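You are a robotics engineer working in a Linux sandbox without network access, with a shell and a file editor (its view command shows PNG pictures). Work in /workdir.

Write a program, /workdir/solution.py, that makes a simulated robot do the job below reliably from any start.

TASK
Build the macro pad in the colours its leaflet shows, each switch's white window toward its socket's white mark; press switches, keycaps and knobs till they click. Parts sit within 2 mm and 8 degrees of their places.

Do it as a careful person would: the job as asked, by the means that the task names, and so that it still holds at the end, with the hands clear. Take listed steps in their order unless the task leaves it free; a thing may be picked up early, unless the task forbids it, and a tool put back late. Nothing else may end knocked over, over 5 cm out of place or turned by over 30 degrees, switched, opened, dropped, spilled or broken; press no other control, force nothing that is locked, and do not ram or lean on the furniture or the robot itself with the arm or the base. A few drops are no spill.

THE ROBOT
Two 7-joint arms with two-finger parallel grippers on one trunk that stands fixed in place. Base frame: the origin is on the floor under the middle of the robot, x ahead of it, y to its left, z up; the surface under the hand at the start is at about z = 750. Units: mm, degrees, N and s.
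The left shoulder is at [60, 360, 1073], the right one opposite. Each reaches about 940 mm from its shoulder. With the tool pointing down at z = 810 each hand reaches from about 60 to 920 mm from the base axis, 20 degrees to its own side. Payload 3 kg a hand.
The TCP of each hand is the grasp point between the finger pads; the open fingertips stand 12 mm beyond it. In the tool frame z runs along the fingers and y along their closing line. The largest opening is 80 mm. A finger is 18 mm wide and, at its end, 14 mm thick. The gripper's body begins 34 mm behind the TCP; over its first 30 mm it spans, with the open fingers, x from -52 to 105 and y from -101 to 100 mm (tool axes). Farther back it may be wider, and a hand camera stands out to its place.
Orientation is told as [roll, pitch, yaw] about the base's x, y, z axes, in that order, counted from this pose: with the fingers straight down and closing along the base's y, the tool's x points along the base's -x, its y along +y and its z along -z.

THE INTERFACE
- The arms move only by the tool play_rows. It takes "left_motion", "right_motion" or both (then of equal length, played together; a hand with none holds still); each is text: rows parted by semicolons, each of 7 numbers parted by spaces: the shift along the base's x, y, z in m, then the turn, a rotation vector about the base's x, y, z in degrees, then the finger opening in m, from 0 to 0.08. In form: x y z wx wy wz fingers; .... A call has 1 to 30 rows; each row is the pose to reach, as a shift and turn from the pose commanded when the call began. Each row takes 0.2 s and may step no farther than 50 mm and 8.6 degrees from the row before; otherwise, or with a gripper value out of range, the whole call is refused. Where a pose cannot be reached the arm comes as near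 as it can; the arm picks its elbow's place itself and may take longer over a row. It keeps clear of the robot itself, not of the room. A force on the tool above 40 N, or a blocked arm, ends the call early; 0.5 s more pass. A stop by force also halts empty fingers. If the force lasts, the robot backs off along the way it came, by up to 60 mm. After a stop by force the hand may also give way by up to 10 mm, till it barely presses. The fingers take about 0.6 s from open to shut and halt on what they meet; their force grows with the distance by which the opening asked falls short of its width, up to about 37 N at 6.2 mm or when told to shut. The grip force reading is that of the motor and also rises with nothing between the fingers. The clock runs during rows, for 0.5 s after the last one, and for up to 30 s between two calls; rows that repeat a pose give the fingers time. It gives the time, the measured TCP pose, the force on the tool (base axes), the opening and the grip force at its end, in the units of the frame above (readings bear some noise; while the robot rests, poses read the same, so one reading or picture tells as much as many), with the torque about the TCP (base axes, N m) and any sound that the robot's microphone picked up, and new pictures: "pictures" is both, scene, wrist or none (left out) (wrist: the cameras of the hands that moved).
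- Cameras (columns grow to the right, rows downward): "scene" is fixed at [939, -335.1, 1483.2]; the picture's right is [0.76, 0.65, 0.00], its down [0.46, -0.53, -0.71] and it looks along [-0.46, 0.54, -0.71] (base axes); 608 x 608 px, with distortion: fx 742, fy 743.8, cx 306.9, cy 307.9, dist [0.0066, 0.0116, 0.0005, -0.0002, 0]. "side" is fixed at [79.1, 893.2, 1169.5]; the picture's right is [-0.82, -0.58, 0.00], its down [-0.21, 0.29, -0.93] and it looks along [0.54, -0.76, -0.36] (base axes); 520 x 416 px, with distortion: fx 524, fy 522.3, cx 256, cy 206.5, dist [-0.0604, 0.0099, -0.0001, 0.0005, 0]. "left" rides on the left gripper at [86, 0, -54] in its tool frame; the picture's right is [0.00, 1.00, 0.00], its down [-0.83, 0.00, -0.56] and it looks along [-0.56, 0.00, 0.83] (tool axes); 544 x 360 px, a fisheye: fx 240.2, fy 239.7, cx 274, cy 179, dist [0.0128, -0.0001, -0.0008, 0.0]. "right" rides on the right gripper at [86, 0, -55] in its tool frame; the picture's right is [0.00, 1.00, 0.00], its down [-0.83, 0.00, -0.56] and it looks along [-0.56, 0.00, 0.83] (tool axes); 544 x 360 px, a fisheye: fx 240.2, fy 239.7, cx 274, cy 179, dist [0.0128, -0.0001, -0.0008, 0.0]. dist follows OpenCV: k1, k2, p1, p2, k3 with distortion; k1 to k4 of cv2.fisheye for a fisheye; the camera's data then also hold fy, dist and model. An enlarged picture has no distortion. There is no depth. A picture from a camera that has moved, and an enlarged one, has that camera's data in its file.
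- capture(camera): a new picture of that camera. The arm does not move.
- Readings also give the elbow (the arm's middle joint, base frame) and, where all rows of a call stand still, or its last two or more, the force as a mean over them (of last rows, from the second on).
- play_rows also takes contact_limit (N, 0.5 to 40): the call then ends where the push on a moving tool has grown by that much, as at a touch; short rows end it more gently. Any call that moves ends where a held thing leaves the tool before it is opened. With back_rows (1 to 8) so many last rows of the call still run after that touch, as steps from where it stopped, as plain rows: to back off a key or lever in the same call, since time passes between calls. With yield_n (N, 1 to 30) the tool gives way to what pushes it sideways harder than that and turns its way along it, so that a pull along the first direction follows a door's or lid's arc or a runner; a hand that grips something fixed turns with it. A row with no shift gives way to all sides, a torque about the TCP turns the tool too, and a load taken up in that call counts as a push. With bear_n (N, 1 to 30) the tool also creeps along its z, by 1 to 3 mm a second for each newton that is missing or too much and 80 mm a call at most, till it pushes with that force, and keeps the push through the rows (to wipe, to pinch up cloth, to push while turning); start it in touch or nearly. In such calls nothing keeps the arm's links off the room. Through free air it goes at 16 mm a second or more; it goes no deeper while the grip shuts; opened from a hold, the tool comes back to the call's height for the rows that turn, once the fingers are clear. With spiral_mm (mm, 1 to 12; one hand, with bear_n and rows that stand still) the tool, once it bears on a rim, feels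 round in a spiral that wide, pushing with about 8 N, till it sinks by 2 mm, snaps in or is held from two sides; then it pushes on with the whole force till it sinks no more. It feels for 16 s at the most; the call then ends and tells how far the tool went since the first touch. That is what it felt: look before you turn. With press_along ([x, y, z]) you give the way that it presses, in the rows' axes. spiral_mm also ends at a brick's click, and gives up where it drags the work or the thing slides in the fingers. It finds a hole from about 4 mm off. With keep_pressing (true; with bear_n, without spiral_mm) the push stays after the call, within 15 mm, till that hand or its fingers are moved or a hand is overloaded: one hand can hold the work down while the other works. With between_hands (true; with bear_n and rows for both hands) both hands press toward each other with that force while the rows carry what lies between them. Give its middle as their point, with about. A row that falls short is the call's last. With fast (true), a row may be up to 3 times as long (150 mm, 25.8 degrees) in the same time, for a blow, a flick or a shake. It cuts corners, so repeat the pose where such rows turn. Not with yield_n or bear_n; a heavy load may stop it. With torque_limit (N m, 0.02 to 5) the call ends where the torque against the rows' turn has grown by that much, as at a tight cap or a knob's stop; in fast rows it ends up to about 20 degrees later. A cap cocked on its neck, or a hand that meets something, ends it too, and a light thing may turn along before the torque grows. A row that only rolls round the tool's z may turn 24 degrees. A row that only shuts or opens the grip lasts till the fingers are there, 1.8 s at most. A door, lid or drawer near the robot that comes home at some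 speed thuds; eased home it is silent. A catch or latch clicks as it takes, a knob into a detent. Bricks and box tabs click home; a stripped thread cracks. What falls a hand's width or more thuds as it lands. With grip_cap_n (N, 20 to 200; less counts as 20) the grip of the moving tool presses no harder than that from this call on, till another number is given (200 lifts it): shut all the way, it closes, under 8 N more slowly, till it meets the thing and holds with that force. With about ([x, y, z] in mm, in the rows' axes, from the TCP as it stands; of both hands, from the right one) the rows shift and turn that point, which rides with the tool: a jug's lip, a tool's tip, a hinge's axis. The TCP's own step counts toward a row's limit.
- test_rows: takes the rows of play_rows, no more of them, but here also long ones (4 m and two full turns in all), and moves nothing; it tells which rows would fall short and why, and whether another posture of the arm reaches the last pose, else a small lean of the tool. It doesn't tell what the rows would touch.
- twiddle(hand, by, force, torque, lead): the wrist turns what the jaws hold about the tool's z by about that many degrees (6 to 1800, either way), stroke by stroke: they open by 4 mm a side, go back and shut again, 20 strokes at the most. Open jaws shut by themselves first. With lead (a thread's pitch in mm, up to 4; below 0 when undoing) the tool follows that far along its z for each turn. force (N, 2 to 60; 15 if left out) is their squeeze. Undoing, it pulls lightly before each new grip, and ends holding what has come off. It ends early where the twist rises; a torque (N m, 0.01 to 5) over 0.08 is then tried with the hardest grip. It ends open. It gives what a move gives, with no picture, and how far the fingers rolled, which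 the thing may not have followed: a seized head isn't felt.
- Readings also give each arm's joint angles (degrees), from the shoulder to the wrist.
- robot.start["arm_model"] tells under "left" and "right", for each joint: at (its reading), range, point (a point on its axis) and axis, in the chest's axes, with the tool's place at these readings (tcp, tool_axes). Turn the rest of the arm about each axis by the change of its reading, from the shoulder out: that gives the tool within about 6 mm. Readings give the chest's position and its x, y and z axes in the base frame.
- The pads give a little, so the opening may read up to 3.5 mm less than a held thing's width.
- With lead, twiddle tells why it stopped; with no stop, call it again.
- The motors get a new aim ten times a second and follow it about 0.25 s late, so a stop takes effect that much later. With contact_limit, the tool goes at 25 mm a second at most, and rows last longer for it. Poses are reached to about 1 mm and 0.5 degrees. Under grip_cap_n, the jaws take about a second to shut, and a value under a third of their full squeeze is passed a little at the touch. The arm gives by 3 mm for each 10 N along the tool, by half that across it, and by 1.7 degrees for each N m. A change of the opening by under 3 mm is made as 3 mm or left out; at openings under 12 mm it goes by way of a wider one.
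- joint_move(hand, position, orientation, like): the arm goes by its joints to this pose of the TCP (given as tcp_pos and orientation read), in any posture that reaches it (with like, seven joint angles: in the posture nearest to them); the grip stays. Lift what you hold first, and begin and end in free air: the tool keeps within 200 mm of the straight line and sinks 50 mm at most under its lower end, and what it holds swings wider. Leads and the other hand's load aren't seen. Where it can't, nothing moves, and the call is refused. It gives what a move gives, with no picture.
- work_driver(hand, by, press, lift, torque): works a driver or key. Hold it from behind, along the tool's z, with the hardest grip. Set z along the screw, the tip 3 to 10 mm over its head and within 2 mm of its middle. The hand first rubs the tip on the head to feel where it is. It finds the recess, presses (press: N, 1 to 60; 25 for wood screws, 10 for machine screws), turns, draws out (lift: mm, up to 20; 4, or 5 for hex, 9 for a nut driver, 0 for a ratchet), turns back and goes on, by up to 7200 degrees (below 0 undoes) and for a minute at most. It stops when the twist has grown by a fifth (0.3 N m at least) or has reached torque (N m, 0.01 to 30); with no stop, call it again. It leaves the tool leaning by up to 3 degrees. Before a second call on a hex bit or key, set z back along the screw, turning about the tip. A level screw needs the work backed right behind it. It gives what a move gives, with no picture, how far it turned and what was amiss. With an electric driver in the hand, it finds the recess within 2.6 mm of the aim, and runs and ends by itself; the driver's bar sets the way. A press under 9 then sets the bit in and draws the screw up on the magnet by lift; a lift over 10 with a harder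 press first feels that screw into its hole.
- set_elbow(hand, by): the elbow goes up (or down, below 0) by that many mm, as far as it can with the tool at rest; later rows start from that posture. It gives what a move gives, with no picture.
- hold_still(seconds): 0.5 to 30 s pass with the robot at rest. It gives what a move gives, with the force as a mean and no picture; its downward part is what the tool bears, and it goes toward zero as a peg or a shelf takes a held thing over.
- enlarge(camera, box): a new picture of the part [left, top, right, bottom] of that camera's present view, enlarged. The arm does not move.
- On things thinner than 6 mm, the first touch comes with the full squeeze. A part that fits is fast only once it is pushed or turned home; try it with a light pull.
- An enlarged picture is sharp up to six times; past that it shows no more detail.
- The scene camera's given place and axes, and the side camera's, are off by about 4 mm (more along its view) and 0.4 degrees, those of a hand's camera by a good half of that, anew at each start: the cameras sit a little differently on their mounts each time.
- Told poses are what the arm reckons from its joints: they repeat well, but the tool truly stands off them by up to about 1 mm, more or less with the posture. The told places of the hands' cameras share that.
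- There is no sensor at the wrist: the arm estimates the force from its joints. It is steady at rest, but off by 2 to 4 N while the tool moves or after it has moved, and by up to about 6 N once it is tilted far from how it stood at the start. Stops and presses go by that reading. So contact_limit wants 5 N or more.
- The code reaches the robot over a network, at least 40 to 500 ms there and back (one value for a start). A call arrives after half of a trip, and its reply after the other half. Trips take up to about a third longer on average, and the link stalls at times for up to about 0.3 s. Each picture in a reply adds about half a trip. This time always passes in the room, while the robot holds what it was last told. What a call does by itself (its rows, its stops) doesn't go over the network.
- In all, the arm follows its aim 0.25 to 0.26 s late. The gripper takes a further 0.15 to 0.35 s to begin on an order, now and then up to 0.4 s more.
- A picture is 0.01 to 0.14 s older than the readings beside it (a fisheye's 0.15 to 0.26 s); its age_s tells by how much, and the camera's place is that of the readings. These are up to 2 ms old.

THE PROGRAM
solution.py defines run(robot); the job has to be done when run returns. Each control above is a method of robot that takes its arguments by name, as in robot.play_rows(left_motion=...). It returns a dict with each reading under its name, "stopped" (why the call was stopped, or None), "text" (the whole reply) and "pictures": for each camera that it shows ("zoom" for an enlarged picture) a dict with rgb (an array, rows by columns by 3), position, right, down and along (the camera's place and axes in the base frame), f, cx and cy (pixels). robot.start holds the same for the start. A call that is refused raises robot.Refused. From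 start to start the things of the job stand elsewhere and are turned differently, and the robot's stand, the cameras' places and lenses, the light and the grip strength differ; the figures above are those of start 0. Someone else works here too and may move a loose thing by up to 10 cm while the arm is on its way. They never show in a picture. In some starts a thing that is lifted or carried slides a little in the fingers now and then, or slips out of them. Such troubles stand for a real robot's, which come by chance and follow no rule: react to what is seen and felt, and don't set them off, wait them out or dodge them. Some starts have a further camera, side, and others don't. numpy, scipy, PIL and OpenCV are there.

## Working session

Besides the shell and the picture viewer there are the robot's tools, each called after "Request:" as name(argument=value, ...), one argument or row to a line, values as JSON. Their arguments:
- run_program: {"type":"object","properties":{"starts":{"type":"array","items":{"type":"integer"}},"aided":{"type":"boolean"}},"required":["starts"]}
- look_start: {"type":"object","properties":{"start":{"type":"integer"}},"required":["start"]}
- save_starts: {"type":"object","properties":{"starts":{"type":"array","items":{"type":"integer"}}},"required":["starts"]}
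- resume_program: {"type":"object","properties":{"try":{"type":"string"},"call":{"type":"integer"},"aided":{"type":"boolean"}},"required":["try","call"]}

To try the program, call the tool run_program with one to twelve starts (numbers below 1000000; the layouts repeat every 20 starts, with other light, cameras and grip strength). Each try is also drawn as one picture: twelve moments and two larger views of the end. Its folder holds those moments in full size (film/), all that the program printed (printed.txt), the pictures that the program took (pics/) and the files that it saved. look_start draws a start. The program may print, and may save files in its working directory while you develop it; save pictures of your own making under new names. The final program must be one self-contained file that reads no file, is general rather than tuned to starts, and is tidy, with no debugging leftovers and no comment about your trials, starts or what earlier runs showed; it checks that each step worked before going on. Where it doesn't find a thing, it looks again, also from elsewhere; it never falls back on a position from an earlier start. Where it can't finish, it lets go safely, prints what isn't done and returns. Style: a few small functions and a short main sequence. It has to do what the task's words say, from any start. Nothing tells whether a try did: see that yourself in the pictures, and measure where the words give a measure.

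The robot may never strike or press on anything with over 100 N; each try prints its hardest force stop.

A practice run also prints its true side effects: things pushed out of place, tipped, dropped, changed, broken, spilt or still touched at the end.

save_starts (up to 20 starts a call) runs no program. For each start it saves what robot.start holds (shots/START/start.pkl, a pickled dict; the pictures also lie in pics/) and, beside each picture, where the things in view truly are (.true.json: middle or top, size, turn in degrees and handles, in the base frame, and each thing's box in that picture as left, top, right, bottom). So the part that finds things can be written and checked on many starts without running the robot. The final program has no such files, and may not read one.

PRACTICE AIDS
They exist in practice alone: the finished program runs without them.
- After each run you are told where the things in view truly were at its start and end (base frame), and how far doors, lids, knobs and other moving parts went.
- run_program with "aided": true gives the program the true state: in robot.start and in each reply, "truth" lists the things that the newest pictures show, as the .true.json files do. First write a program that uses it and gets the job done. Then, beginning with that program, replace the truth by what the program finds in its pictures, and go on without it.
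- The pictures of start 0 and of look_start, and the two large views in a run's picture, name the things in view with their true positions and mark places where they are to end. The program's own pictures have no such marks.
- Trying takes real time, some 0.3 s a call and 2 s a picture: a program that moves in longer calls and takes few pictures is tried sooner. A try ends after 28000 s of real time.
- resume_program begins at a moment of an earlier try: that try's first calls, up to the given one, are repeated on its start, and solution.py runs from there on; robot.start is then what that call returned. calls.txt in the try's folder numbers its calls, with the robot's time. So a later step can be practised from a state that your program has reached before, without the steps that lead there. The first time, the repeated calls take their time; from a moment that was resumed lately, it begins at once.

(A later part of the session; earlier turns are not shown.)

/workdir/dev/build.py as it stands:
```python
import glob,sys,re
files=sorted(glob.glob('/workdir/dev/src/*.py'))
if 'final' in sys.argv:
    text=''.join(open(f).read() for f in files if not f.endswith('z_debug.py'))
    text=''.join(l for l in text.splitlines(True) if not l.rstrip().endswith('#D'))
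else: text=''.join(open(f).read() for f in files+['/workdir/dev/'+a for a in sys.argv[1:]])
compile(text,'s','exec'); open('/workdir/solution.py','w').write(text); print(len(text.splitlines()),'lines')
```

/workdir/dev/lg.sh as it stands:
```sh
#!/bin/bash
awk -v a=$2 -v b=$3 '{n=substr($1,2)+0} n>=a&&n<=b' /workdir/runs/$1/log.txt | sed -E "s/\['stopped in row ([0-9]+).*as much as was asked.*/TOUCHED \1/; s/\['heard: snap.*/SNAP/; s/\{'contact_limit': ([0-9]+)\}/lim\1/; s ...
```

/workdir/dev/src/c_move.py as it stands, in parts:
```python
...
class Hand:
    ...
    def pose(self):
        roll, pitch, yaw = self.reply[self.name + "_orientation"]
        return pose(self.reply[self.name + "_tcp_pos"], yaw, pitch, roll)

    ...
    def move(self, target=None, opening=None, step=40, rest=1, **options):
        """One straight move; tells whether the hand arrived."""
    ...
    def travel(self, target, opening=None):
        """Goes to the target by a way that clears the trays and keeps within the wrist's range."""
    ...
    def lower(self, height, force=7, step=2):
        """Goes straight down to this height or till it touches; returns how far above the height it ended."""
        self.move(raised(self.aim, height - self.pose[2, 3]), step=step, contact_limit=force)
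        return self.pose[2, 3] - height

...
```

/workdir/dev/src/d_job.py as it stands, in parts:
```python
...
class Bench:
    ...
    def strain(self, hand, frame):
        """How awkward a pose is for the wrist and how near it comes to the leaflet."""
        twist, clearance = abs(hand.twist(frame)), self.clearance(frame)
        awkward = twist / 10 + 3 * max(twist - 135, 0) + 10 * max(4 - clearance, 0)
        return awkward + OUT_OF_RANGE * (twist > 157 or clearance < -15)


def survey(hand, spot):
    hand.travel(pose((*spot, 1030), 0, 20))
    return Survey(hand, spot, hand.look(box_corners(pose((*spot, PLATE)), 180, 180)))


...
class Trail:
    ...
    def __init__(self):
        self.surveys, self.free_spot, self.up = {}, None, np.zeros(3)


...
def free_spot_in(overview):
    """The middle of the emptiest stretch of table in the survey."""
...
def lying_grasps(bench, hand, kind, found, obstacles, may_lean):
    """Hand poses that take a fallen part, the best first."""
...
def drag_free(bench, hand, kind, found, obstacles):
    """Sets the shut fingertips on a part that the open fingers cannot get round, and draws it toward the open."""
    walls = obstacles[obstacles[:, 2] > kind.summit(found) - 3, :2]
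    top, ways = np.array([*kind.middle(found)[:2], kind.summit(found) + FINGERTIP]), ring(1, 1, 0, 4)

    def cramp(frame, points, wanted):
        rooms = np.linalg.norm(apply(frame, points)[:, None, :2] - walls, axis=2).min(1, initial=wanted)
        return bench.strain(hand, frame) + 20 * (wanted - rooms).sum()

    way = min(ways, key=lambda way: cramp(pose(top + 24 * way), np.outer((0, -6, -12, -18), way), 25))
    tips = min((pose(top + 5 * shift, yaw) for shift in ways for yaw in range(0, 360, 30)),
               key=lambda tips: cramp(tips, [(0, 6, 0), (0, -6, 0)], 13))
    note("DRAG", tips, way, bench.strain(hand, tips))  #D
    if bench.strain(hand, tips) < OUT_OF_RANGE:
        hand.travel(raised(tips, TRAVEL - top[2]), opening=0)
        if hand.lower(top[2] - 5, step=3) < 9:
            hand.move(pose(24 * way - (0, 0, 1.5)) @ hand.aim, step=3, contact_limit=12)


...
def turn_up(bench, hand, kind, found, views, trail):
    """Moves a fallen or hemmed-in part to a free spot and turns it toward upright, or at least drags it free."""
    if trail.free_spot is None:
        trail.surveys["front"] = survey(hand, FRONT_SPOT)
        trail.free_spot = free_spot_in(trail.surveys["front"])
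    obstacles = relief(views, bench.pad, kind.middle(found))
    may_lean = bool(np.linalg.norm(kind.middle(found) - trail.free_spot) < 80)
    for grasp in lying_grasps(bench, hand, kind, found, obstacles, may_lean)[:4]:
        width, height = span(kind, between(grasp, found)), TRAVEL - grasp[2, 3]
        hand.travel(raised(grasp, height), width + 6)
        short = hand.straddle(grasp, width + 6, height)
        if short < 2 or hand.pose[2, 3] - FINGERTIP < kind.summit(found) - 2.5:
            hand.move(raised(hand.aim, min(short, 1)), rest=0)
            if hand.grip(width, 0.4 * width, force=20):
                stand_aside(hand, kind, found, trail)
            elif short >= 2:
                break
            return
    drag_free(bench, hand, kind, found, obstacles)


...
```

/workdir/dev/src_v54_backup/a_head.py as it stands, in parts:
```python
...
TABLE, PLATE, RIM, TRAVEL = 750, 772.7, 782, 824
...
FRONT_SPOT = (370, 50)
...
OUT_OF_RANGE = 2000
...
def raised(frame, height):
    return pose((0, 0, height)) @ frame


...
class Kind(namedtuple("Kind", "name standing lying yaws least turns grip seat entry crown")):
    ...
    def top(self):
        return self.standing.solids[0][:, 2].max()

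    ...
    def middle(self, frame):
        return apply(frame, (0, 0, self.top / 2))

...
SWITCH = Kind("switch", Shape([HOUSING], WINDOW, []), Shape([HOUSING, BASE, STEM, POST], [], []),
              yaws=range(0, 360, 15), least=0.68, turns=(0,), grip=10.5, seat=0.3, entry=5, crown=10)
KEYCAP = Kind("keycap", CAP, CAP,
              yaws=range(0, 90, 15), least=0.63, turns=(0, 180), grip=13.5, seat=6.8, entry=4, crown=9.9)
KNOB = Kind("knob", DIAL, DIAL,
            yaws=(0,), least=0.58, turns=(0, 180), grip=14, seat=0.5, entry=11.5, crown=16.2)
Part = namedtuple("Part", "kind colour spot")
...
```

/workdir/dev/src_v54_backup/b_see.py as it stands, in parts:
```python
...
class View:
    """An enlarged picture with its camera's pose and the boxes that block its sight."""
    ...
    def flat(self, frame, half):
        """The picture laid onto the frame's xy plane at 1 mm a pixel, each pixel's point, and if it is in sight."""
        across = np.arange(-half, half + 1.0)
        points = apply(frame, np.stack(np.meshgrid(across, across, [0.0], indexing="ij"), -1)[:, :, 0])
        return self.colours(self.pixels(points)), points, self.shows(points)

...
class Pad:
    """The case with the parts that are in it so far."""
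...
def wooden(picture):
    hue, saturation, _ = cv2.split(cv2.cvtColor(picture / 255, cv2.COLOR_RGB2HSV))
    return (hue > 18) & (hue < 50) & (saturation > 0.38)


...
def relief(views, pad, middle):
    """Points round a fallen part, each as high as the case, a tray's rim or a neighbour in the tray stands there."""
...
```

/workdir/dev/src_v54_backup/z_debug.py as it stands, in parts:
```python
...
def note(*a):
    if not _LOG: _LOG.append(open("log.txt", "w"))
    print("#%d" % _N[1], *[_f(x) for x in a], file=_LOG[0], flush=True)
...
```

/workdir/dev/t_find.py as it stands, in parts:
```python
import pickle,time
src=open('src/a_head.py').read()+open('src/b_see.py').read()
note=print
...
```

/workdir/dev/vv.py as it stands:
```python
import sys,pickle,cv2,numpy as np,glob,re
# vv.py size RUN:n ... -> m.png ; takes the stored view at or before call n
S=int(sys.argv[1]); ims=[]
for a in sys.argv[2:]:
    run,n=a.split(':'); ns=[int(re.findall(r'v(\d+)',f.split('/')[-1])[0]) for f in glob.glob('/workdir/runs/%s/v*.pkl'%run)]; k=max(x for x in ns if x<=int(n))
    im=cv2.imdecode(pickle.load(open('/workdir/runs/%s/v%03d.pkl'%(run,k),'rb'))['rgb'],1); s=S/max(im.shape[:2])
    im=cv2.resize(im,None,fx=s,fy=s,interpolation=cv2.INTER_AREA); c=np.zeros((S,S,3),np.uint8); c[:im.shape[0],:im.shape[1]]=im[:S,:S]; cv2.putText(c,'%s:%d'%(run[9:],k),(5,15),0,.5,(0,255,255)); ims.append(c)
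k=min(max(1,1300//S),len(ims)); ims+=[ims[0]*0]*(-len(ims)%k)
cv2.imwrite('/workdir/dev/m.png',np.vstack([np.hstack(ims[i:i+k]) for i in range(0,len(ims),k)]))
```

```bash
cd /workdir/dev && python rec.py 034_start319 0 202 260; grep -n "grip_cap" ../runs/034_start319/log.txt | cut -c1-200
```

```text
#0 = redsw sn36/14 #15 L56(482,312,758)t125 Tt38 B26.4 B26.4 B26.6 B26.6 DRAG(-1.0,0.0) 
#39 = redsw sn36/16 #54 L56(482,312,758)t121 Tt38 B26.8 TURN p0>52 
#74 = redsw sn45/41 #89 L72(341,47,758)t89 Tt90 TURN p51>-33 
#103 = redsw sn47/46 #118 L61(352,50,758)t88 Tt90 TURN p0>52 
#131 = redsw sn35/33 #146 L74(335,55,760)t35 Tt38 TURN p-8>27 
#159 = redsw sn63/52 #174 L82(338,53,761)t0 Tt0 f85 t0.8 CLICK
71:#67    . l t365 [473.20 309.40 766.60|r-0.2 p0.1 y17.9] err [-0.15  0.74 -0.3 ] gap 15.10 F [0.0, 1.3, 0.9] {'grip_cap_n': 20} 
100:#96    . l t425 [343.10 41.30 765.80|r-0.0 p51.7 y-71.0] err [0.06 0.38 0.  ] gap 15.60 F [-2.9, 2.5, 2.3] {'grip_cap_n': 20} 
128:#124    . l t489 [351.90 50.70 765.90|r-0.1 p-0.2 y-140.9] err [-0.27  0.54  0.  ] gap 15.10 F [-0.7, 0.6, 0.5] {'grip_cap_n': 20} 
156:#152    . l t549 [335.60 56.20 768.10|r-0.1 p-8.6 y-53.9] err [-0.04  0.61 -0.2 ] gap 15.10 F [0.5, 0.9, -0.1] {'grip_cap_n': 20} 
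188:#183    . l t611 [337.30 53.40 769.50|r-0.2 p0.1 y-145.1] err [0.14 0.08 0.05] gap 14.60 F [1.0, 0.2, -0.3] {'grip_cap_n': 200} 
```

```bash
cd /workdir/dev && python - <<'E'
p='src/d_job.py'; s=open(p).read()
old='''    if trail.free_spot is None:
        trail.surveys["front"] = survey(hand, FRONT_SPOT)
        trail.free_spot = free_spot_in(trail.surveys["front"])
    obstacles = relief(views, bench.pad, kind.middle(found))
    may_lean = bool(np.linalg.norm(kind.middle(found) - trail.free_spot) < 80)
    for grasp in lying_grasps(bench, hand, kind, found, obstacles, may_lean)[:4]:
'''
new='''    middle = kind.middle(found)
    if not trail.in_the_open(middle):
        front = survey(hand, FRONT_SPOT)
        trail.surveys.setdefault("front", front)
        trail.free_spot = free_spot_in(front)
    obstacles = relief(views, bench.pad, middle)
    for grasp in lying_grasps(bench, hand, kind, found, obstacles, trail.in_the_open(middle))[:4]:
'''
assert old in s
s=s.replace(old,new)
old='''        self.surveys, self.free_spot, self.up = {}, None, np.zeros(3)
'''
new=old+'''
    def in_the_open(self, point):
        return self.free_spot is not None and bool(np.linalg.norm(point - self.free_spot) < 80)
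'''
s=s.replace(old,new)
open(p,'w').write(s)
E
python build.py x_lose.py
```

```text
1260 lines
```

Request:
run_program(
  starts=[300,303,305,308,310,313],
  aided=true,
)

```text
start 300: the program ran to its end; ended at 2241 s after 1228 calls; force stops 0; side effects: none; picture: runs/035_start300/film.png
truly, at the start (base frame, mm): macro pad case middle [561.0, 205.0, 767.0], turned -81.0 degrees; red key switch middle [621.0, 530.0, 788.0], turned -90.0 degrees; white keycap middle [569.0, 14.0, 779.0], turned -90.0 degrees; red key switch middle [569.0, 480.0, 788.0], turned -90.0 degrees; yellow keycap middle [621.0, -35.0, 779.0], turned -90.0 degrees; red key switch middle [621.0, 430.0, 788.0], turned -90.0 degrees; orange keycap middle [569.0, -84.0, 779.0], turned -90.0 degrees; red key switch middle [569.0, 380.0, 788.0], turned -90.0 degrees; pink keycap middle [621.0, 63.0, 779.0], turned -90.0 degrees; blue key switch middle [569.0, 530.0, 788.0], turned -90.0 degrees; green keycap middle [621.0, -84.0, 779.0], turned -90.0 degrees; blue key switch middle [621.0, 480.0, 788.0], turned -90.0 degrees; teal keycap middle [569.0, 63.0, 779.0], turned -90.0 degrees; blue key switch middle [569.0, 430.0, 788.0], turned -90.0 degrees; purple keycap middle [621.0, 14.0, 779.0], turned -90.0 degrees; blue key switch middle [621.0, 380.0, 788.0], turned -90.0 degrees
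truly, at the end (base frame, mm): macro pad case middle [561.0, 205.0, 767.0], turned -82.0 degrees; red key switch middle [578.0, 214.0, 774.0], turned -82.0 degrees; white keycap middle [570.0, 267.0, 784.0], turned -172.0 degrees; red key switch middle [574.0, 241.0, 774.0], turned -82.0 degrees; yellow keycap middle [574.0, 241.0, 784.0], turned -172.0 degrees; red key switch middle [570.0, 267.0, 774.0], turned -82.0 degrees; orange keycap middle [578.0, 214.0, 784.0], turned -172.0 degrees; red key switch middle [582.0, 187.0, 774.0], turned -82.0 degrees; pink keycap middle [582.0, 187.0, 784.0], turned 8.0 degrees; blue key switch middle [538.0, 235.0, 774.0], turned -82.0 degrees; green keycap middle [534.0, 262.0, 784.0], turned -81.0 degrees; blue key switch middle [534.0, 262.0, 774.0], turned -82.0 degrees; teal keycap middle [538.0, 235.0, 784.0], turned 8.0 degrees; blue key switch middle [546.0, 182.0, 774.0], turned -82.0 degrees; purple keycap middle [542.0, 208.0, 784.0], turned -172.0 degrees; blue key switch middle [542.0, 208.0, 774.0], turned -82.0 degrees
The macro pad is built.

start 303: the program ran to its end; ended at 1008 s after 635 calls; force stops 0; side effects: none; picture: runs/035_start303/film.png
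truly, at the start (base frame, mm): macro pad case middle [580.0, 100.0, 767.0], turned 79.0 degrees; red key switch middle [621.0, 430.0, 788.0], turned -90.0 degrees; white keycap middle [575.0, -104.0, 779.0], turned -89.0 degrees; red key switch middle [569.0, 380.0, 788.0], turned -90.0 degrees; yellow keycap middle [627.0, -153.0, 779.0], turned -89.0 degrees; red key switch middle [621.0, 330.0, 788.0], turned -90.0 degrees; orange keycap middle [576.0, -202.0, 779.0], turned -89.0 degrees; red key switch middle [569.0, 280.0, 788.0], turned -90.0 degrees; pink keycap middle [626.0, -55.0, 779.0], turned -89.0 degrees; blue key switch middle [569.0, 430.0, 788.0], turned -90.0 degrees; green keycap middle [628.0, -202.0, 779.0], turned -89.0 degrees; blue key switch middle [621.0, 380.0, 788.0], turned -90.0 degrees; teal keycap middle [574.0, -55.0, 779.0], turned -89.0 degrees; blue key switch middle [569.0, 330.0, 788.0], turned -90.0 degrees; purple keycap middle [627.0, -104.0, 779.0], turned -89.0 degrees; blue key switch middle [621.0, 280.0, 788.0], turned -90.0 degrees
truly, at the end (base frame, mm): macro pad case middle [580.0, 100.0, 767.0], turned 80.0 degrees; red key switch middle [552.0, 44.0, 774.0], turned 80.0 degrees; white keycap middle [552.0, 44.0, 784.0], turned -100.0 degrees; red key switch middle [556.0, 70.0, 774.0], turned 80.0 degrees; yellow keycap middle [556.0, 70.0, 784.0], turned -100.0 degrees; red key switch middle [561.0, 97.0, 774.0], turned 80.0 degrees; orange keycap middle [561.0, 97.0, 784.0], turned -100.0 degrees; red key switch middle [566.0, 124.0, 774.0], turned 80.0 degrees; pink keycap middle [566.0, 124.0, 784.0], turned -10.0 degrees; blue key switch middle [601.0, 117.0, 774.0], turned 80.0 degrees; green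 keycap middle [587.0, 37.0, 784.0], turned -100.0 degrees; blue key switch middle [597.0, 91.0, 774.0], turned 80.0 degrees; teal keycap middle [592.0, 64.0, 784.0], turned -100.0 degrees; blue key switch middle [592.0, 64.0, 774.0], turned 80.0 degrees; purple keycap middle [597.0, 91.0, 784.0], turned -10.0 degrees; blue key switch middle [587.0, 37.0, 774.0], turned 80.0 degrees
The macro pad is built.

start 305: the program ran to its end; ended at 2535 s after 1433 calls; force stops 1, the hardest at 40 N; side effects: none; picture: runs/035_start305/film.png
truly, at the start (base frame, mm): macro pad case middle [613.0, 219.0, 767.0], turned -104.0 degrees; red key switch middle [671.0, 530.0, 788.0], turned -90.0 degrees; white keycap middle [619.0, 14.0, 779.0], turned -90.0 degrees; red key switch middle [619.0, 480.0, 788.0], turned -90.0 degrees; yellow keycap middle [671.0, -35.0, 779.0], turned -90.0 degrees; red key switch middle [671.0, 430.0, 788.0], turned -90.0 degrees; orange keycap middle [619.0, -84.0, 779.0], turned -90.0 degrees; red key switch middle [619.0, 380.0, 788.0], turned -90.0 degrees; pink keycap middle [671.0, 63.0, 779.0], turned -90.0 degrees; blue key switch middle [619.0, 530.0, 788.0], turned -90.0 degrees; green keycap middle [671.0, -84.0, 779.0], turned -90.0 degrees; blue key switch middle [671.0, 480.0, 788.0], turned -90.0 degrees; teal keycap middle [619.0, 63.0, 779.0], turned -90.0 degrees; blue key switch middle [619.0, 430.0, 788.0], turned -90.0 degrees; purple keycap middle [671.0, 14.0, 779.0], turned -90.0 degrees; blue key switch middle [671.0, 380.0, 788.0], turned -90.0 degrees
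truly, at the end (base frame, mm): macro pad case middle [613.0, 220.0, 767.0], turned -104.0 degrees; red key switch middle [625.0, 195.0, 774.0], turned -104.0 degrees; white keycap middle [620.0, 13.0, 779.0], turned -91.0 degrees; red key switch middle [632.0, 221.0, 774.0], turned -104.0 degrees; yellow keycap middle [638.0, 247.0, 784.0], turned -105.0 degrees; red key switch middle [638.0, 247.0, 774.0], turned -104.0 degrees; orange keycap middle [632.0, 221.0, 784.0], turned 166.0 degrees; red key switch middle [685.0, 336.0, 758.0], turned -145.0 degrees; pink keycap middle [625.0, 195.0, 784.0], turned -103.0 degrees; blue key switch middle [610.0, 282.0, 774.0], turned -104.0 degrees; green keycap middle [610.0, 282.0, 784.0], turned -13.0 degrees; blue key switch middle [603.0, 256.0, 774.0], turned -104.0 degrees; teal keycap middle [603.0, 256.0, 784.0], turned -103.0 degrees; blue key switch middle [597.0, 230.0, 774.0], turned -104.0 degrees; purple keycap middle [597.0, 230.0, 784.0], turned 166.0 degrees; blue key switch middle [590.0, 203.0, 774.0], turned -104.0 degrees
FAILED the red switch could not be fitted
The macro pad is built.

start 308: the program ran to its end; ended at 1278 s after 714 calls; force stops 0; side effects: none; picture: runs/035_start308/film.png
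truly, at the start (base frame, mm): macro pad case middle [492.0, 81.0, 767.0], turned -106.0 degrees; red key switch middle [571.0, 380.0, 788.0], turned -90.0 degrees; white keycap middle [519.0, -136.0, 779.0], turned -90.0 degrees; red key switch middle [519.0, 330.0, 788.0], turned -90.0 degrees; yellow keycap middle [571.0, -185.0, 779.0], turned -90.0 degrees; red key switch middle [571.0, 280.0, 788.0], turned -90.0 degrees; orange keycap middle [519.0, -234.0, 779.0], turned -90.0 degrees; red key switch middle [519.0, 230.0, 788.0], turned -90.0 degrees; pink keycap middle [571.0, -87.0, 779.0], turned -90.0 degrees; blue key switch middle [519.0, 380.0, 788.0], turned -90.0 degrees; green keycap middle [571.0, -234.0, 779.0], turned -90.0 degrees; blue key switch middle [571.0, 330.0, 788.0], turned -90.0 degrees; teal keycap middle [519.0, -87.0, 779.0], turned -90.0 degrees; blue key switch middle [519.0, 280.0, 788.0], turned -90.0 degrees; purple keycap middle [571.0, -136.0, 779.0], turned -90.0 degrees; blue key switch middle [571.0, 230.0, 788.0], turned -90.0 degrees
truly, at the end (base frame, mm): macro pad case middle [493.0, 81.0, 767.0], turned -106.0 degrees; red key switch middle [520.0, 108.0, 774.0], turned -106.0 degrees; white keycap middle [527.0, 134.0, 784.0], turned -16.0 degrees; red key switch middle [527.0, 134.0, 774.0], turned -107.0 degrees; yellow keycap middle [520.0, 108.0, 784.0], turned -106.0 degrees; red key switch middle [512.0, 82.0, 774.0], turned -106.0 degrees; orange keycap middle [512.0, 82.0, 784.0], turned -106.0 degrees; red key switch middle [505.0, 56.0, 774.0], turned -106.0 degrees; pink keycap middle [505.0, 56.0, 784.0], turned -106.0 degrees; blue key switch middle [485.0, 118.0, 774.0], turned -107.0 degrees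; green keycap middle [493.0, 144.0, 784.0], turned 164.0 degrees; blue key switch middle [493.0, 144.0, 774.0], turned -106.0 degrees; teal keycap middle [485.0, 118.0, 784.0], turned -106.0 degrees; blue key switch middle [470.0, 66.0, 774.0], turned -106.0 degrees; purple keycap middle [478.0, 92.0, 784.0], turned -16.0 degrees; blue key switch middle [478.0, 92.0, 774.0], turned -106.0 degrees
The macro pad is built.

start 310: the program ran to its end; ended at 1710 s after 854 calls; force stops 0; side effects: none; picture: runs/035_start310/film.png
truly, at the start (base frame, mm): macro pad case middle [462.0, 126.0, 767.0], turned -61.0 degrees; red key switch middle [571.0, 436.0, 788.0], turned -90.0 degrees; white keycap middle [519.0, -86.0, 779.0], turned -90.0 degrees; red key switch middle [519.0, 387.0, 788.0], turned -90.0 degrees; yellow keycap middle [571.0, -135.0, 779.0], turned -90.0 degrees; red key switch middle [571.0, 336.0, 788.0], turned -90.0 degrees; orange keycap middle [519.0, -184.0, 779.0], turned -90.0 degrees; red key switch middle [519.0, 287.0, 788.0], turned -90.0 degrees; pink keycap middle [571.0, -37.0, 779.0], turned -90.0 degrees; blue key switch middle [519.0, 437.0, 788.0], turned -90.0 degrees; green keycap middle [571.0, -184.0, 779.0], turned -90.0 degrees; blue key switch middle [571.0, 386.0, 788.0], turned -90.0 degrees; teal keycap middle [519.0, -37.0, 779.0], turned -90.0 degrees; blue key switch middle [519.0, 337.0, 788.0], turned -90.0 degrees; purple keycap middle [571.0, -86.0, 779.0], turned -90.0 degrees; blue key switch middle [571.0, 286.0, 788.0], turned -90.0 degrees
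truly, at the end (base frame, mm): macro pad case middle [461.0, 126.0, 767.0], turned -61.0 degrees; red key switch middle [461.0, 164.0, 774.0], turned -61.0 degrees; white keycap middle [448.0, 187.0, 784.0], turned -151.0 degrees; red key switch middle [448.0, 187.0, 774.0], turned -61.0 degrees; yellow keycap middle [461.0, 164.0, 784.0], turned -61.0 degrees; red key switch middle [474.0, 140.0, 774.0], turned -61.0 degrees; orange keycap middle [474.0, 140.0, 784.0], turned 29.0 degrees; red key switch middle [487.0, 116.0, 774.0], turned -61.0 degrees; pink keycap middle [487.0, 116.0, 784.0], turned -61.0 degrees; blue key switch middle [430.0, 146.0, 774.0], turned -61.0 degrees; green keycap middle [416.0, 170.0, 784.0], turned -61.0 degrees; blue key switch middle [416.0, 170.0, 774.0], turned -61.0 degrees; teal keycap middle [430.0, 146.0, 784.0], turned -61.0 degrees; blue key switch middle [456.0, 99.0, 774.0], turned -61.0 degrees; purple keycap middle [443.0, 122.0, 784.0], turned 29.0 degrees; blue key switch middle [443.0, 122.0, 774.0], turned -61.0 degrees
The macro pad is built.

start 313: the program ran to its end; ended at 1453 s after 830 calls; force stops 0; side effects: none; picture: runs/035_start313/film.png
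truly, at the start (base frame, mm): macro pad case middle [586.0, 37.0, 767.0], turned -19.0 degrees; red key switch middle [677.0, 380.0, 788.0], turned -91.0 degrees; white keycap middle [619.0, -136.0, 779.0], turned -90.0 degrees; red key switch middle [624.0, 331.0, 788.0], turned -91.0 degrees; yellow keycap middle [671.0, -185.0, 779.0], turned -90.0 degrees; red key switch middle [675.0, 280.0, 788.0], turned -91.0 degrees; orange keycap middle [619.0, -234.0, 779.0], turned -90.0 degrees; red key switch middle [623.0, 231.0, 788.0], turned -91.0 degrees; pink keycap middle [671.0, -87.0, 779.0], turned -90.0 degrees; blue key switch middle [625.0, 381.0, 788.0], turned -91.0 degrees; green keycap middle [671.0, -234.0, 779.0], turned -90.0 degrees; blue key switch middle [676.0, 330.0, 788.0], turned -91.0 degrees; teal keycap middle [619.0, -87.0, 779.0], turned -90.0 degrees; blue key switch middle [623.0, 281.0, 788.0], turned -91.0 degrees; purple keycap middle [671.0, -136.0, 779.0], turned -90.0 degrees; blue key switch middle [675.0, 230.0, 788.0], turned -91.0 degrees
truly, at the end (base frame, mm): macro pad case middle [510.0, 90.0, 767.0], turned -20.0 degrees; red key switch middle [510.0, 109.0, 774.0], turned -19.0 degrees; white keycap middle [459.0, 127.0, 784.0], turned 70.0 degrees; red key switch middle [485.0, 118.0, 774.0], turned -20.0 degrees; yellow keycap middle [485.0, 118.0, 784.0], turned -20.0 degrees; red key switch middle [459.0, 127.0, 774.0], turned -20.0 degrees; orange keycap middle [510.0, 109.0, 784.0], turned -19.0 degrees; red key switch middle [536.0, 100.0, 774.0], turned -20.0 degrees; pink keycap middle [536.0, 100.0, 784.0], turned -20.0 degrees; blue key switch middle [524.0, 66.0, 774.0], turned -20.0 degrees;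 green keycap middle [447.0, 93.0, 784.0], turned -20.0 degrees; blue key switch middle [447.0, 93.0, 774.0], turned -20.0 degrees; teal keycap middle [473.0, 84.0, 784.0], turned -20.0 degrees; blue key switch middle [473.0, 84.0, 774.0], turned -20.0 degrees; purple keycap middle [498.0, 75.0, 784.0], turned 70.0 degrees; blue key switch middle [498.0, 75.0, 774.0], turned -20.0 degrees
The macro pad is built.
```

```bash
cd /workdir/dev && grep -c LOSE ../runs/035_start*/log.txt; python rec.py 035_start305 0 640 250 | head -20
```

```text
../runs/035_start300/log.txt:7
../runs/035_start303/log.txt:3
../runs/035_start305/log.txt:7
../runs/035_start308/log.txt:4
../runs/035_start310/log.txt:4
../runs/035_start313/log.txt:6

#38 = redsw sn26/12 #50 L65(683,334,756)t146 Tt146 B29.5 B29.4 B29.4 B28.9 DRAG(-0.4,-0.9) 
#73 = redsw sn28/11 #88 L64(684,334,756)t147 Tt146 B29.7 B29.5 B29.6 B29.0 DRAG(-0.4,-0.9) 
#114 = redsw sn27/12 #129 L63(683,334,756)t146 Tt146 B29.4 B29.7 B29.2 B29.5 DRAG(-0.4,-0.9) 
#153 = redsw sn27 #168 L65(683,334,755)t146 Tt146 B29.8 B29.6 B29.2 B29.7 DRAG(-0.0,-1.0) 
#192 = redsw sn26/12 #207 L65(683,334,756)t146 Tt146 B29.1 B29.0 B29.0 B28.6 DRAG(-0.0,-1.0) 
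#229 = redsw sn28/11/10 #244 L61(683,334,756)t147 Tt146 B28.8 B29.1 B28.8 B29.1 DRAG(-0.0,-1.0) 
#268 = redsw sn26/18 #283 L63(683,334,756)t146 Tt146 B29.0 B28.9 B29.0 B29.1 DRAG(-0.4,-0.9) 
#309 = redsw sn27/10 #324 L64(683,334,756)t145 Tt146 B29.5 B29.2 B29.3 B29.1 DRAG(-0.4,-0.9) 
#348 = redsw sn26/14/12/12 #363 L65(683,334,756)t145 Tt146 B29.6 B29.4 B29.6 B29.4 DRAG(-0.4,-0.9) 
#387 = redsw sn26/13 #402 L64(683,334,755)t145 Tt146 B29.6 B29.8 B29.2 B29.7 DRAG(-0.4,-0.9) 
#426 = redsw sn27/11 #441 L59(683,334,756)t147 Tt146 B29.1 B29.0 B29.4 B28.8 DRAG(-0.4,-0.9) 
#467 = redsw sn27/23/15/13 #482 L63(684,334,755)t146 Tt146 B29.9 B29.8 B29.6 B29.8 DRAG(-0.0,-1.0) 
#504 = redsw sn27/25/15/15 #519 L64(683,334,756)t146 Tt146 B29.1 B29.1 B29.1 B29.1 DRAG(-0.0,-1.0) FAILED 
#585 = redsw sn30/26 #597 L54(599,270,782)t109 Tt146 TURN p0>52 
#613 = redsw sn47 #628 L68(367,-45,757)t73 Tt75 TURN p-27>46 
#640 = redsw
```

```bash
cd /workdir/dev && ./lg.sh 035_start305 44 73 200; python vv.py 520 035_start305:46 035_start305:48 035_start305:50 035_start305:43
```

```text
#44 sightings red new [(26, 668, 325), (12, 665, 338)]
#45. l [703.8 326.1 839.1|r0.2 p0.2 y0.0] err [0.63 0.13 0.1 ] gap 40.0 F [-0.8, 0.5, 0.0]  
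#47. l [674.5 291.5 839.6|r-0.1 p0.2 y-79.9] err [ 0.25 -0.    0.6 ] gap 40.0 F [0.2, -0.5, 0.2]  
#49. l [691.1 352.9 839.4|r0.3 p0.2 y50.2] err [0.43 0.12 0.4 ] gap 40.0 F [-0.7, -1.2, 0.9]  
#50 LYING [683.88 334.85 756.2|r0.0 p0.0 y0.0] 0.65 tilt 146.08
#50 TRUTH [('red key swit', [685.0, 336.0, 758.0], 146, -145.0)]
#51. l [370.0 50.1 1030.6|r0.2 p20.0 y-0.0] err [0.  0.1 0.6] gap 40.0 F [-1.2, -1.7, 0.7]  
#52 free [ 9.69 14.8   9.4  14.36  9.96 14.74  8.31 13.14  9.17 13.94]
#52 plans [(0, 0, -6, 124), (165, 0, 0, 125), (0, 0, -3, 130), (0, 0, -9, 130), (165, 0, -3, 131), (165, 0, 3, 131)]
#53. l [679.6 331.6 824.5|r0.2 p0.3 y35.1] err [0.64 0.19 0.5 ] gap 22.1 F [-0.9, 0.1, -0.6]  
#54. l [679.6 331.4 824.5|r0.2 p0.3 y35.1] err [ 0.64 -0.01  0.5 ] gap 22.1 F [-0.8, 0.1, -0.5] lim10 
#55. l [678.7 331.4 823.8|r0.2 p0.3 y35.1] err [ 0.37 -0.03  0.3 ] gap 22.1 F [-1.4, 0.3, -0.4]  
#56. l [678.9 331.6 793.7|r0.2 p0.3 y35.1] err [ 0.57  0.17 29.8 ] gap 22.1 F [-1.5, -0.2, -1.1] lim7 TOUCHED 13
#56 BLOCKED 29.5 [-0.06  0.19]
#57. l [678.6 331.2 823.7|r0.2 p0.3 y35.1] err [-0.3 -0.4 -0.3] gap 22.1 F [-0.5, 0.2, -0.3]  
#58. l [684.0 334.9 823.0|r-0.1 p-0.1 y20.1] err [ 0.12  0.05 -1.  ] gap 24.9 F [-1.1, 0.4, 1.1]  
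#59. l [683.9 334.9 823.1|r-0.1 p-0.1 y20.1] err [ 0.02  0.05 -0.9 ] gap 24.9 F [-1.0, 0.3, 1.0] lim10 
#60. l [683.9 334.6 793.6|r-0.1 p-0.1 y20.1] err [ 0.02 -0.25 28.5 ] gap 24.9 F [-0.8, -0.7, 0.6] lim7 TOUCHED 12
#60 BLOCKED 29.4 [ 0.02 -0.25]
#61. l [683.5 334.9 824.2|r-0.1 p-0.1 y20.1] err [-0.4  0.3  0.2] gap 24.9 F [-0.8, -0.2, -0.5]  
#62. l [681.3 332.8 824.3|r-0.2 p-0.1 y34.8] err [-0.12 -0.33  0.3 ] gap 22.1 F [-0.6, -0.4, 0.2]  
#63. l [681.3 332.9 824.2|r-0.2 p-0.1 y34.7] err [-0.12 -0.23  0.2 ] gap 22.1 F [-0.6, -0.4, 0.3] lim10 
#64. l [681.2 333.1 793.6|r-0.1 p-0.1 y34.7] err [-0.22 -0.03 29.6 ] gap 22.1 F [-1.1, 0.4, 0.0] lim7 TOUCHED 13
#64 BLOCKED 29.4 [-0.22 -0.03]
#65. l [680.8 333.3 823.9|r-0.2 p-0.1 y34.7] err [-0.4  0.2 -0.1] gap 22.1 F [-1.9, 0.2, 0.7]  
#66. l [676.4 330.1 823.8|r-0.2 p-0.1 y35.2] err [-0.11  0.41 -0.2 ] gap 22.1 F [-0.8, 0.3, 0.8]  
#67. l [676.4 330.2 823.7|r-0.2 p-0.1 y35.2] err [-0.11  0.51 -0.3 ] gap 22.1 F [-0.5, 0.4, 0.8] lim10 
#68. l [676.4 330.1 823.7|r-0.2 p-0.1 y35.2] err [-0.21  0.92 -0.6 ] gap 22.1 F [-0.7, 0.3, 0.7]  
#69. l [676.3 328.6 823.7|r-0.2 p-0.1 y35.2] err [-0.42 -0.18 -0.9 ] gap 22.1 F [-1.0, 1.8, 0.7]  
#70. l [677.0 329.0 793.1|r-0.1 p-0.1 y35.2] err [ 0.28  0.22 28.  ] gap 22.1 F [-0.8, 0.2, 0.8] lim7 TOUCHED 13
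#70 BLOCKED 28.9 [ 0.49 -0.69]
#70 DRAG [683.88 329.85 775.42|r0.0 p0.0 y30.0] [-0.38 -0.92  0.  ] 7.78
#71. l [676.8 329.1 823.4|r-0.2 p-0.1 y35.2] err [-0.2  0.1 -0.6] gap 22.1 F [-1.5, 1.3, -0.4]  
#72. l [683.4 330.4 823.8|r0.1 p-0.1 y30.1] err [-0.48  0.55 -0.2 ] gap 0.0 F [-0.7, 0.8, -0.9]  
#73. l [683.5 329.6 793.0|r0.2 p-0.1 y30.1] err [-0.38 -0.25 22.38] gap 0.0 F [-0.9, 0.8, 0.1] lim7 TOUCHED 12
#73 ===== red switch (-60, 18)
```

View /workdir/dev/m.png

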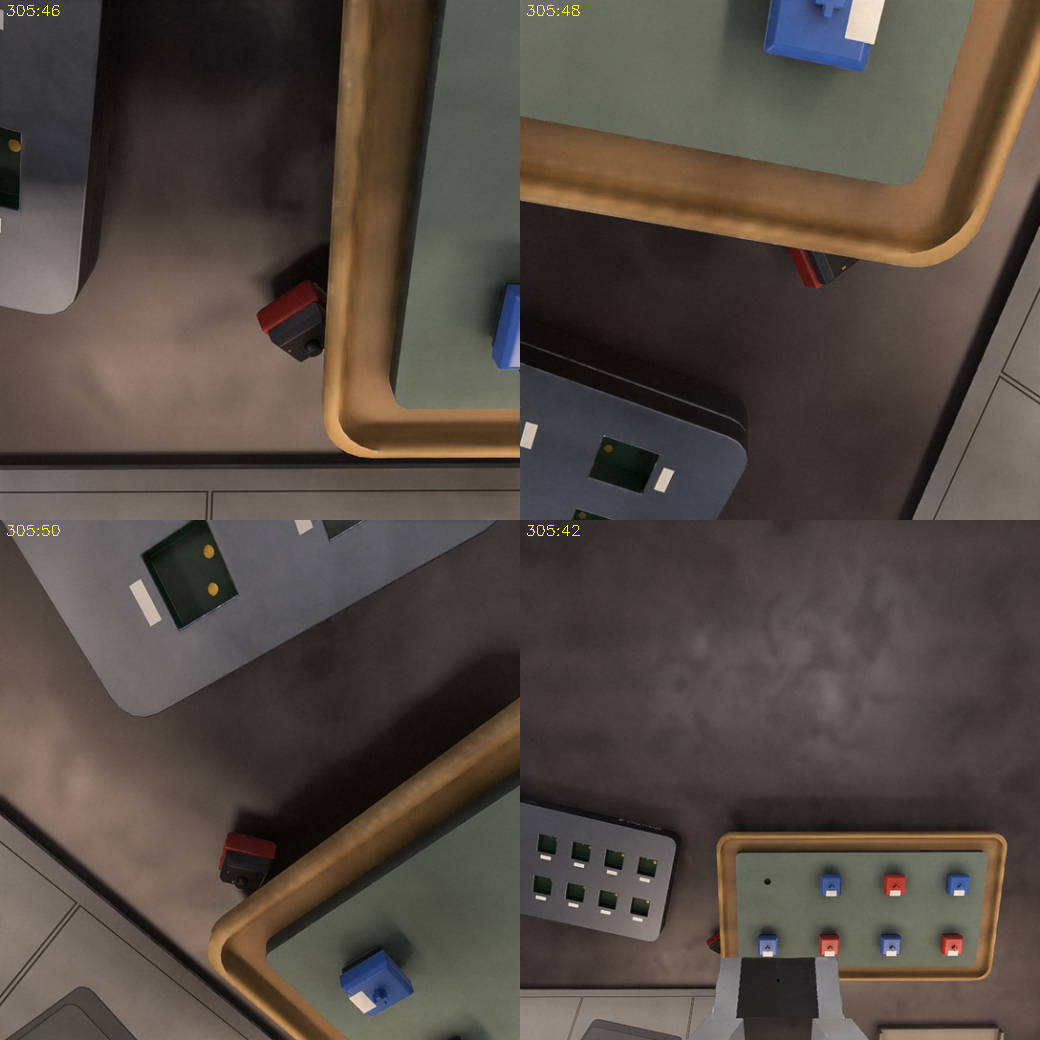

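```bash
cd /workdir/dev && python - <<'E'
p='src/d_job.py'; s=open(p).read()
old=s[s.index("        return bench.strain(hand, frame) + 20 * (wanted - rooms).sum()"):s.index("            hand.move(pose(24 * way")]
new='''        return bench.strain(hand, frame) + 5 * ((wanted - rooms) ** 2).sum()

    way = min(ways, key=lambda way: cramp(pose(top + 24 * way), np.outer((0, -6, -12, -18), way), 25))
    tips = min((pose(top + far * shift, yaw) for far in (5, 8, 11) for shift in ways for yaw in range(0, 360, 15)),
               key=lambda tips: cramp(tips, [(0, 6, 0), (0, -6, 0)], 13) + 15 * np.linalg.norm(tips[:3, 3] - top))
    note("DRAG", tips, way, bench.strain(hand, tips))  #D
    if bench.strain(hand, tips) < OUT_OF_RANGE:
        hand.travel(raised(tips, TRAVEL - top[2]), opening=0)
        if hand.lower(top[2] - 8, step=3) < 12:
'''
s=s.replace(old,new)
open(p,'w').write(s)
E
python resume.py 035_start305 38 1
```

```text
1291 lines
resume at call 38 ('switch', 'red', (-60, 18))
```

Request:
resume_program(
  try="035_start305",
  call=38,
  aided=true,
)

```text
start 305: the program ran to its end; ended at 1075 s after 554 calls; force stops 0; side effects: none; picture: runs/036_start305/film.png
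truly, at the start (base frame, mm): macro pad case middle [613.0, 219.0, 767.0], turned -104.0 degrees; red key switch middle [671.0, 530.0, 788.0], turned -90.0 degrees; white keycap middle [619.0, 14.0, 779.0], turned -90.0 degrees; red key switch middle [619.0, 480.0, 788.0], turned -90.0 degrees; yellow keycap middle [671.0, -35.0, 779.0], turned -90.0 degrees; red key switch middle [671.0, 430.0, 788.0], turned -90.0 degrees; orange keycap middle [619.0, -84.0, 779.0], turned -90.0 degrees; red key switch middle [619.0, 380.0, 788.0], turned -90.0 degrees; pink keycap middle [671.0, 63.0, 779.0], turned -90.0 degrees; blue key switch middle [619.0, 530.0, 788.0], turned -90.0 degrees; green keycap middle [671.0, -84.0, 779.0], turned -90.0 degrees; blue key switch middle [671.0, 480.0, 788.0], turned -90.0 degrees; teal keycap middle [619.0, 63.0, 779.0], turned -90.0 degrees; blue key switch middle [619.0, 430.0, 788.0], turned -90.0 degrees; purple keycap middle [671.0, 14.0, 779.0], turned -90.0 degrees; blue key switch middle [671.0, 380.0, 788.0], turned -90.0 degrees
truly, at the end (base frame, mm): macro pad case middle [613.0, 219.0, 767.0], turned -104.0 degrees; red key switch middle [672.0, 529.0, 788.0], turned -89.0 degrees; white keycap middle [619.0, 14.0, 779.0], turned -90.0 degrees; red key switch middle [621.0, 478.0, 788.0], turned -89.0 degrees; yellow keycap middle [671.0, -35.0, 779.0], turned -90.0 degrees; red key switch middle [674.0, 429.0, 788.0], turned -89.0 degrees; orange keycap middle [619.0, -84.0, 779.0], turned -90.0 degrees; red key switch middle [685.0, 336.0, 758.0], turned -145.0 degrees; pink keycap middle [671.0, 63.0, 779.0], turned -90.0 degrees; blue key switch middle [620.0, 528.0, 788.0], turned -89.0 degrees; green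 keycap middle [671.0, -84.0, 779.0], turned -90.0 degrees; blue key switch middle [673.0, 479.0, 788.0], turned -89.0 degrees; teal keycap middle [619.0, 63.0, 779.0], turned -90.0 degrees; blue key switch middle [622.0, 428.0, 788.0], turned -89.0 degrees; purple keycap middle [671.0, 14.0, 779.0], turned -90.0 degrees; blue key switch middle [675.0, 379.0, 788.0], turned -89.0 degrees
STUCK the red switch could not be fitted
```

```bash
cd /workdir/dev && python rec.py 036_start305 0 200 200; grep -A4 "DRAG" ../runs/036_start305/log.txt | grep -v "^--" | grep -E "DRAG|contact_limit" | cut -c1-170 | head -24
```

```text
#0 = redsw sn30/14 #12 L66(683,334,755)t145 Tt146 B29.7 B29.7 B29.5 B29.7 DRAG(-0.4,-0.9) 
#36 = redsw sn30 #51 L60(683,334,756)t146 Tt146 B29.3 B29.2 B29.2 B29.2 DRAG(-0.4,-0.9) 
#73 = redsw sn29/13 #88 L63(683,334,756)t145 Tt146 B29.2 B29.1 B29.3 B29.1 DRAG(-0.4,-0.9) 
#114 = redsw sn28/13/13/11 #129 L66(683,334,755)t145 Tt146 B29.8 B29.4 B30.0 B29.8 DRAG(-0.4,-0.9) 
#152 = redsw sn29/11 #167 L63(683,334,756)t146 Tt146 B29.5 B29.6 B29.6 B29.7 DRAG(-0.4,-0.9) 
#193 = redsw
#33 DRAG [688.00 324.53 775.01|r0.0 p0.0 y-30.0] [-0.38 -0.92  0.  ] 1.82
#36    . l t128 [687.80 324.30 793.00|r-0.0 p-0.1 y-30.0] err [-0.2  -0.23 25.79] gap 0.00 F [-1.2, 0.2, 0.9] {'contact_limit': 7} ['stopped in row 13 (left hand): the fo
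#70 DRAG [688.06 324.59 775.46|r0.0 p0.0 y-30.0] [-0.38 -0.92  0.  ] 1.82
#73    . l t198 [688.50 325.40 792.90|r0.3 p0.3 y-30.1] err [ 0.44  0.81 25.64] gap 0.00 F [0.3, -0.6, 0.2] {'contact_limit': 7} ['stopped in row 13 (left hand): the forc
#111 DRAG [688.13 324.44 775.65|r0.0 p0.0 y-30.0] [-0.38 -0.92  0.  ] 1.82
#114    . l t272 [687.90 324.70 793.10|r0.1 p0.1 y-29.8] err [-0.23  0.26 25.25] gap 0.00 F [-0.1, 0.4, 0.8] {'contact_limit': 7} ['stopped in row 13 (left hand): the for
#149 DRAG [687.93 324.52 775.09|r0.0 p0.0 y-30.0] [-0.38 -0.92  0.  ] 1.82
#152    . l t343 [687.90 324.40 793.10|r-0.0 p-0.1 y-29.9] err [-0.03 -0.12 25.41] gap 0.00 F [-1.1, -0.3, 0.5] {'contact_limit': 7} ['stopped in row 13 (left hand): the 
#190 DRAG [688.02 324.70 775.14|r0.0 p0.0 y-30.0] [-0.38 -0.92  0.  ] 1.82
#193    . l t417 [688.50 324.90 793.10|r0.2 p0.4 y-30.0] err [ 0.48  0.2  25.66] gap 0.00 F [-1.9, -0.4, 1.0] {'contact_limit': 7} ['stopped in row 13 (left hand): the fo
#231 DRAG [687.78 324.61 775.82|r0.0 p0.0 y-30.0] [-0.38 -0.92  0.  ] 1.82
#234    . l t492 [688.40 325.00 793.00|r0.2 p0.2 y-29.8] err [ 0.62  0.39 24.58] gap 0.00 F [-0.6, 0.0, -0.1] {'contact_limit': 7} ['stopped in row 13 (left hand): the fo
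#272 DRAG [687.91 324.58 775.57|r0.0 p0.0 y-30.0] [-0.38 -0.92  0.  ] 1.82
#275    . l t566 [687.70 324.40 793.10|r0.1 p0.2 y-29.9] err [-0.21 -0.18 25.03] gap 0.00 F [-0.9, 0.1, -0.5] {'contact_limit': 7} ['stopped in row 13 (left hand): the fo
#310 DRAG [688.08 324.57 775.50|r0.0 p0.0 y-30.0] [-0.38 -0.92  0.  ] 1.82
#313    . l t638 [688.40 324.00 792.80|r0.1 p-0.2 y-30.1] err [ 0.32 -0.57 25.  ] gap 0.00 F [-0.3, 0.5, 0.8] {'contact_limit': 7} ['stopped in row 12 (left hand): the fo
#349 DRAG [688.29 324.64 774.89|r0.0 p0.0 y-30.0] [-0. -1.  0.] 1.82
#352    . l t710 [687.50 324.70 793.20|r0.0 p0.1 y-30.1] err [-0.79  0.06 26.11] gap 0.00 F [0.3, -0.1, 0.4] {'contact_limit': 7} ['stopped in row 13 (left hand): the for
#390 DRAG [688.16 324.50 775.83|r0.0 p0.0 y-30.0] [-0. -1.  0.] 1.82
#393    . l t783 [687.60 324.20 793.30|r-0.1 p-0.1 y-30.1] err [-0.56 -0.3  25.57] gap 0.00 F [-1.4, 0.2, 1.3] {'contact_limit': 7} ['stopped in row 12 (left hand): the f
#429 DRAG [688.14 324.65 774.96|r0.0 p0.0 y-30.0] [-0.38 -0.92  0.  ] 1.82
#432    . l t854 [688.00 325.00 793.20|r-0.4 p-0.2 y-30.0] err [-0.14  0.35 25.84] gap 0.00 F [-0.8, -0.4, 0.4] {'contact_limit': 7} ['stopped in row 13 (left hand): the 
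#467 DRAG [688.12 324.55 775.13|r0.0 p0.0 y-30.0] [-0.38 -0.92  0.  ] 1.82
#470    . l t925 [688.20 324.30 793.00|r0.1 p0.0 y-29.7] err [ 0.08 -0.25 26.07] gap 0.00 F [-0.8, 0.2, 0.3] {'contact_limit': 7} ['stopped in row 13 (left hand): the for
```

```bash
cd /workdir/dev && cat > t_rel.py <<'E'
import sys,pickle,numpy as np,cv2
exec(open('src/a_head.py').read()+''.join(l for l in open('src/b_see.py') if '#D' not in l))
def load(run,n):
    d=pickle.load(open(f'../runs/{run}/v{n:03d}.pkl','rb')); v=View.__new__(View)
    v.rgb=cv2.imdecode(d['rgb'],1)[...,::-1].astype(np.float32); v.focal,v.centre,v.told,v.pose,v.blocks=d['focal'],d['centre'],d['told'],d['pose'],d['blocks']; return v
rows=[]
for a in sys.argv[1:]:
    run,n=a.split(':'); n=int(n); Y=pickle.load(open(f'../runs/{run}/y{n:03d}.pkl','rb'))
    views=[load(run,k) for k in (n-4,n-2,n)]; K=dict(switch=SWITCH,keycap=KEYCAP,knob=KNOB); kind=K[Y['part'][0]]
    pad=Pad(); pad.frame=Y['frame']; pad.parts=[Part(K[k],c,s) for k,c,s in Y['done']]
    m=kind.middle(Y['found']); ob=relief(views,pad,m).reshape(81,81,3); level=pose((*m[:2],max(RIM,m[2]+2)))
    ims=[]
    for v in views:
        p,_,seen=v.flat(level,40); ims.append(p); ims.append(p*.5+np.array([0,120,0])*wooden(p)[...,None])
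    r=np.repeat((ob[...,2:]-750)*6,3,2); r[39:42,39:42]=(255,0,0); ims.append(r); rows.append(np.hstack(ims))
cv2.imwrite('m.png',cv2.resize(np.clip(np.vstack(rows),0,255).astype(np.uint8)[...,::-1],None,fx=3,fy=3,interpolation=0))
E
python t_rel.py 036_start305:12 035_start305:50 032_start319:148
```

```text
(no output)
```

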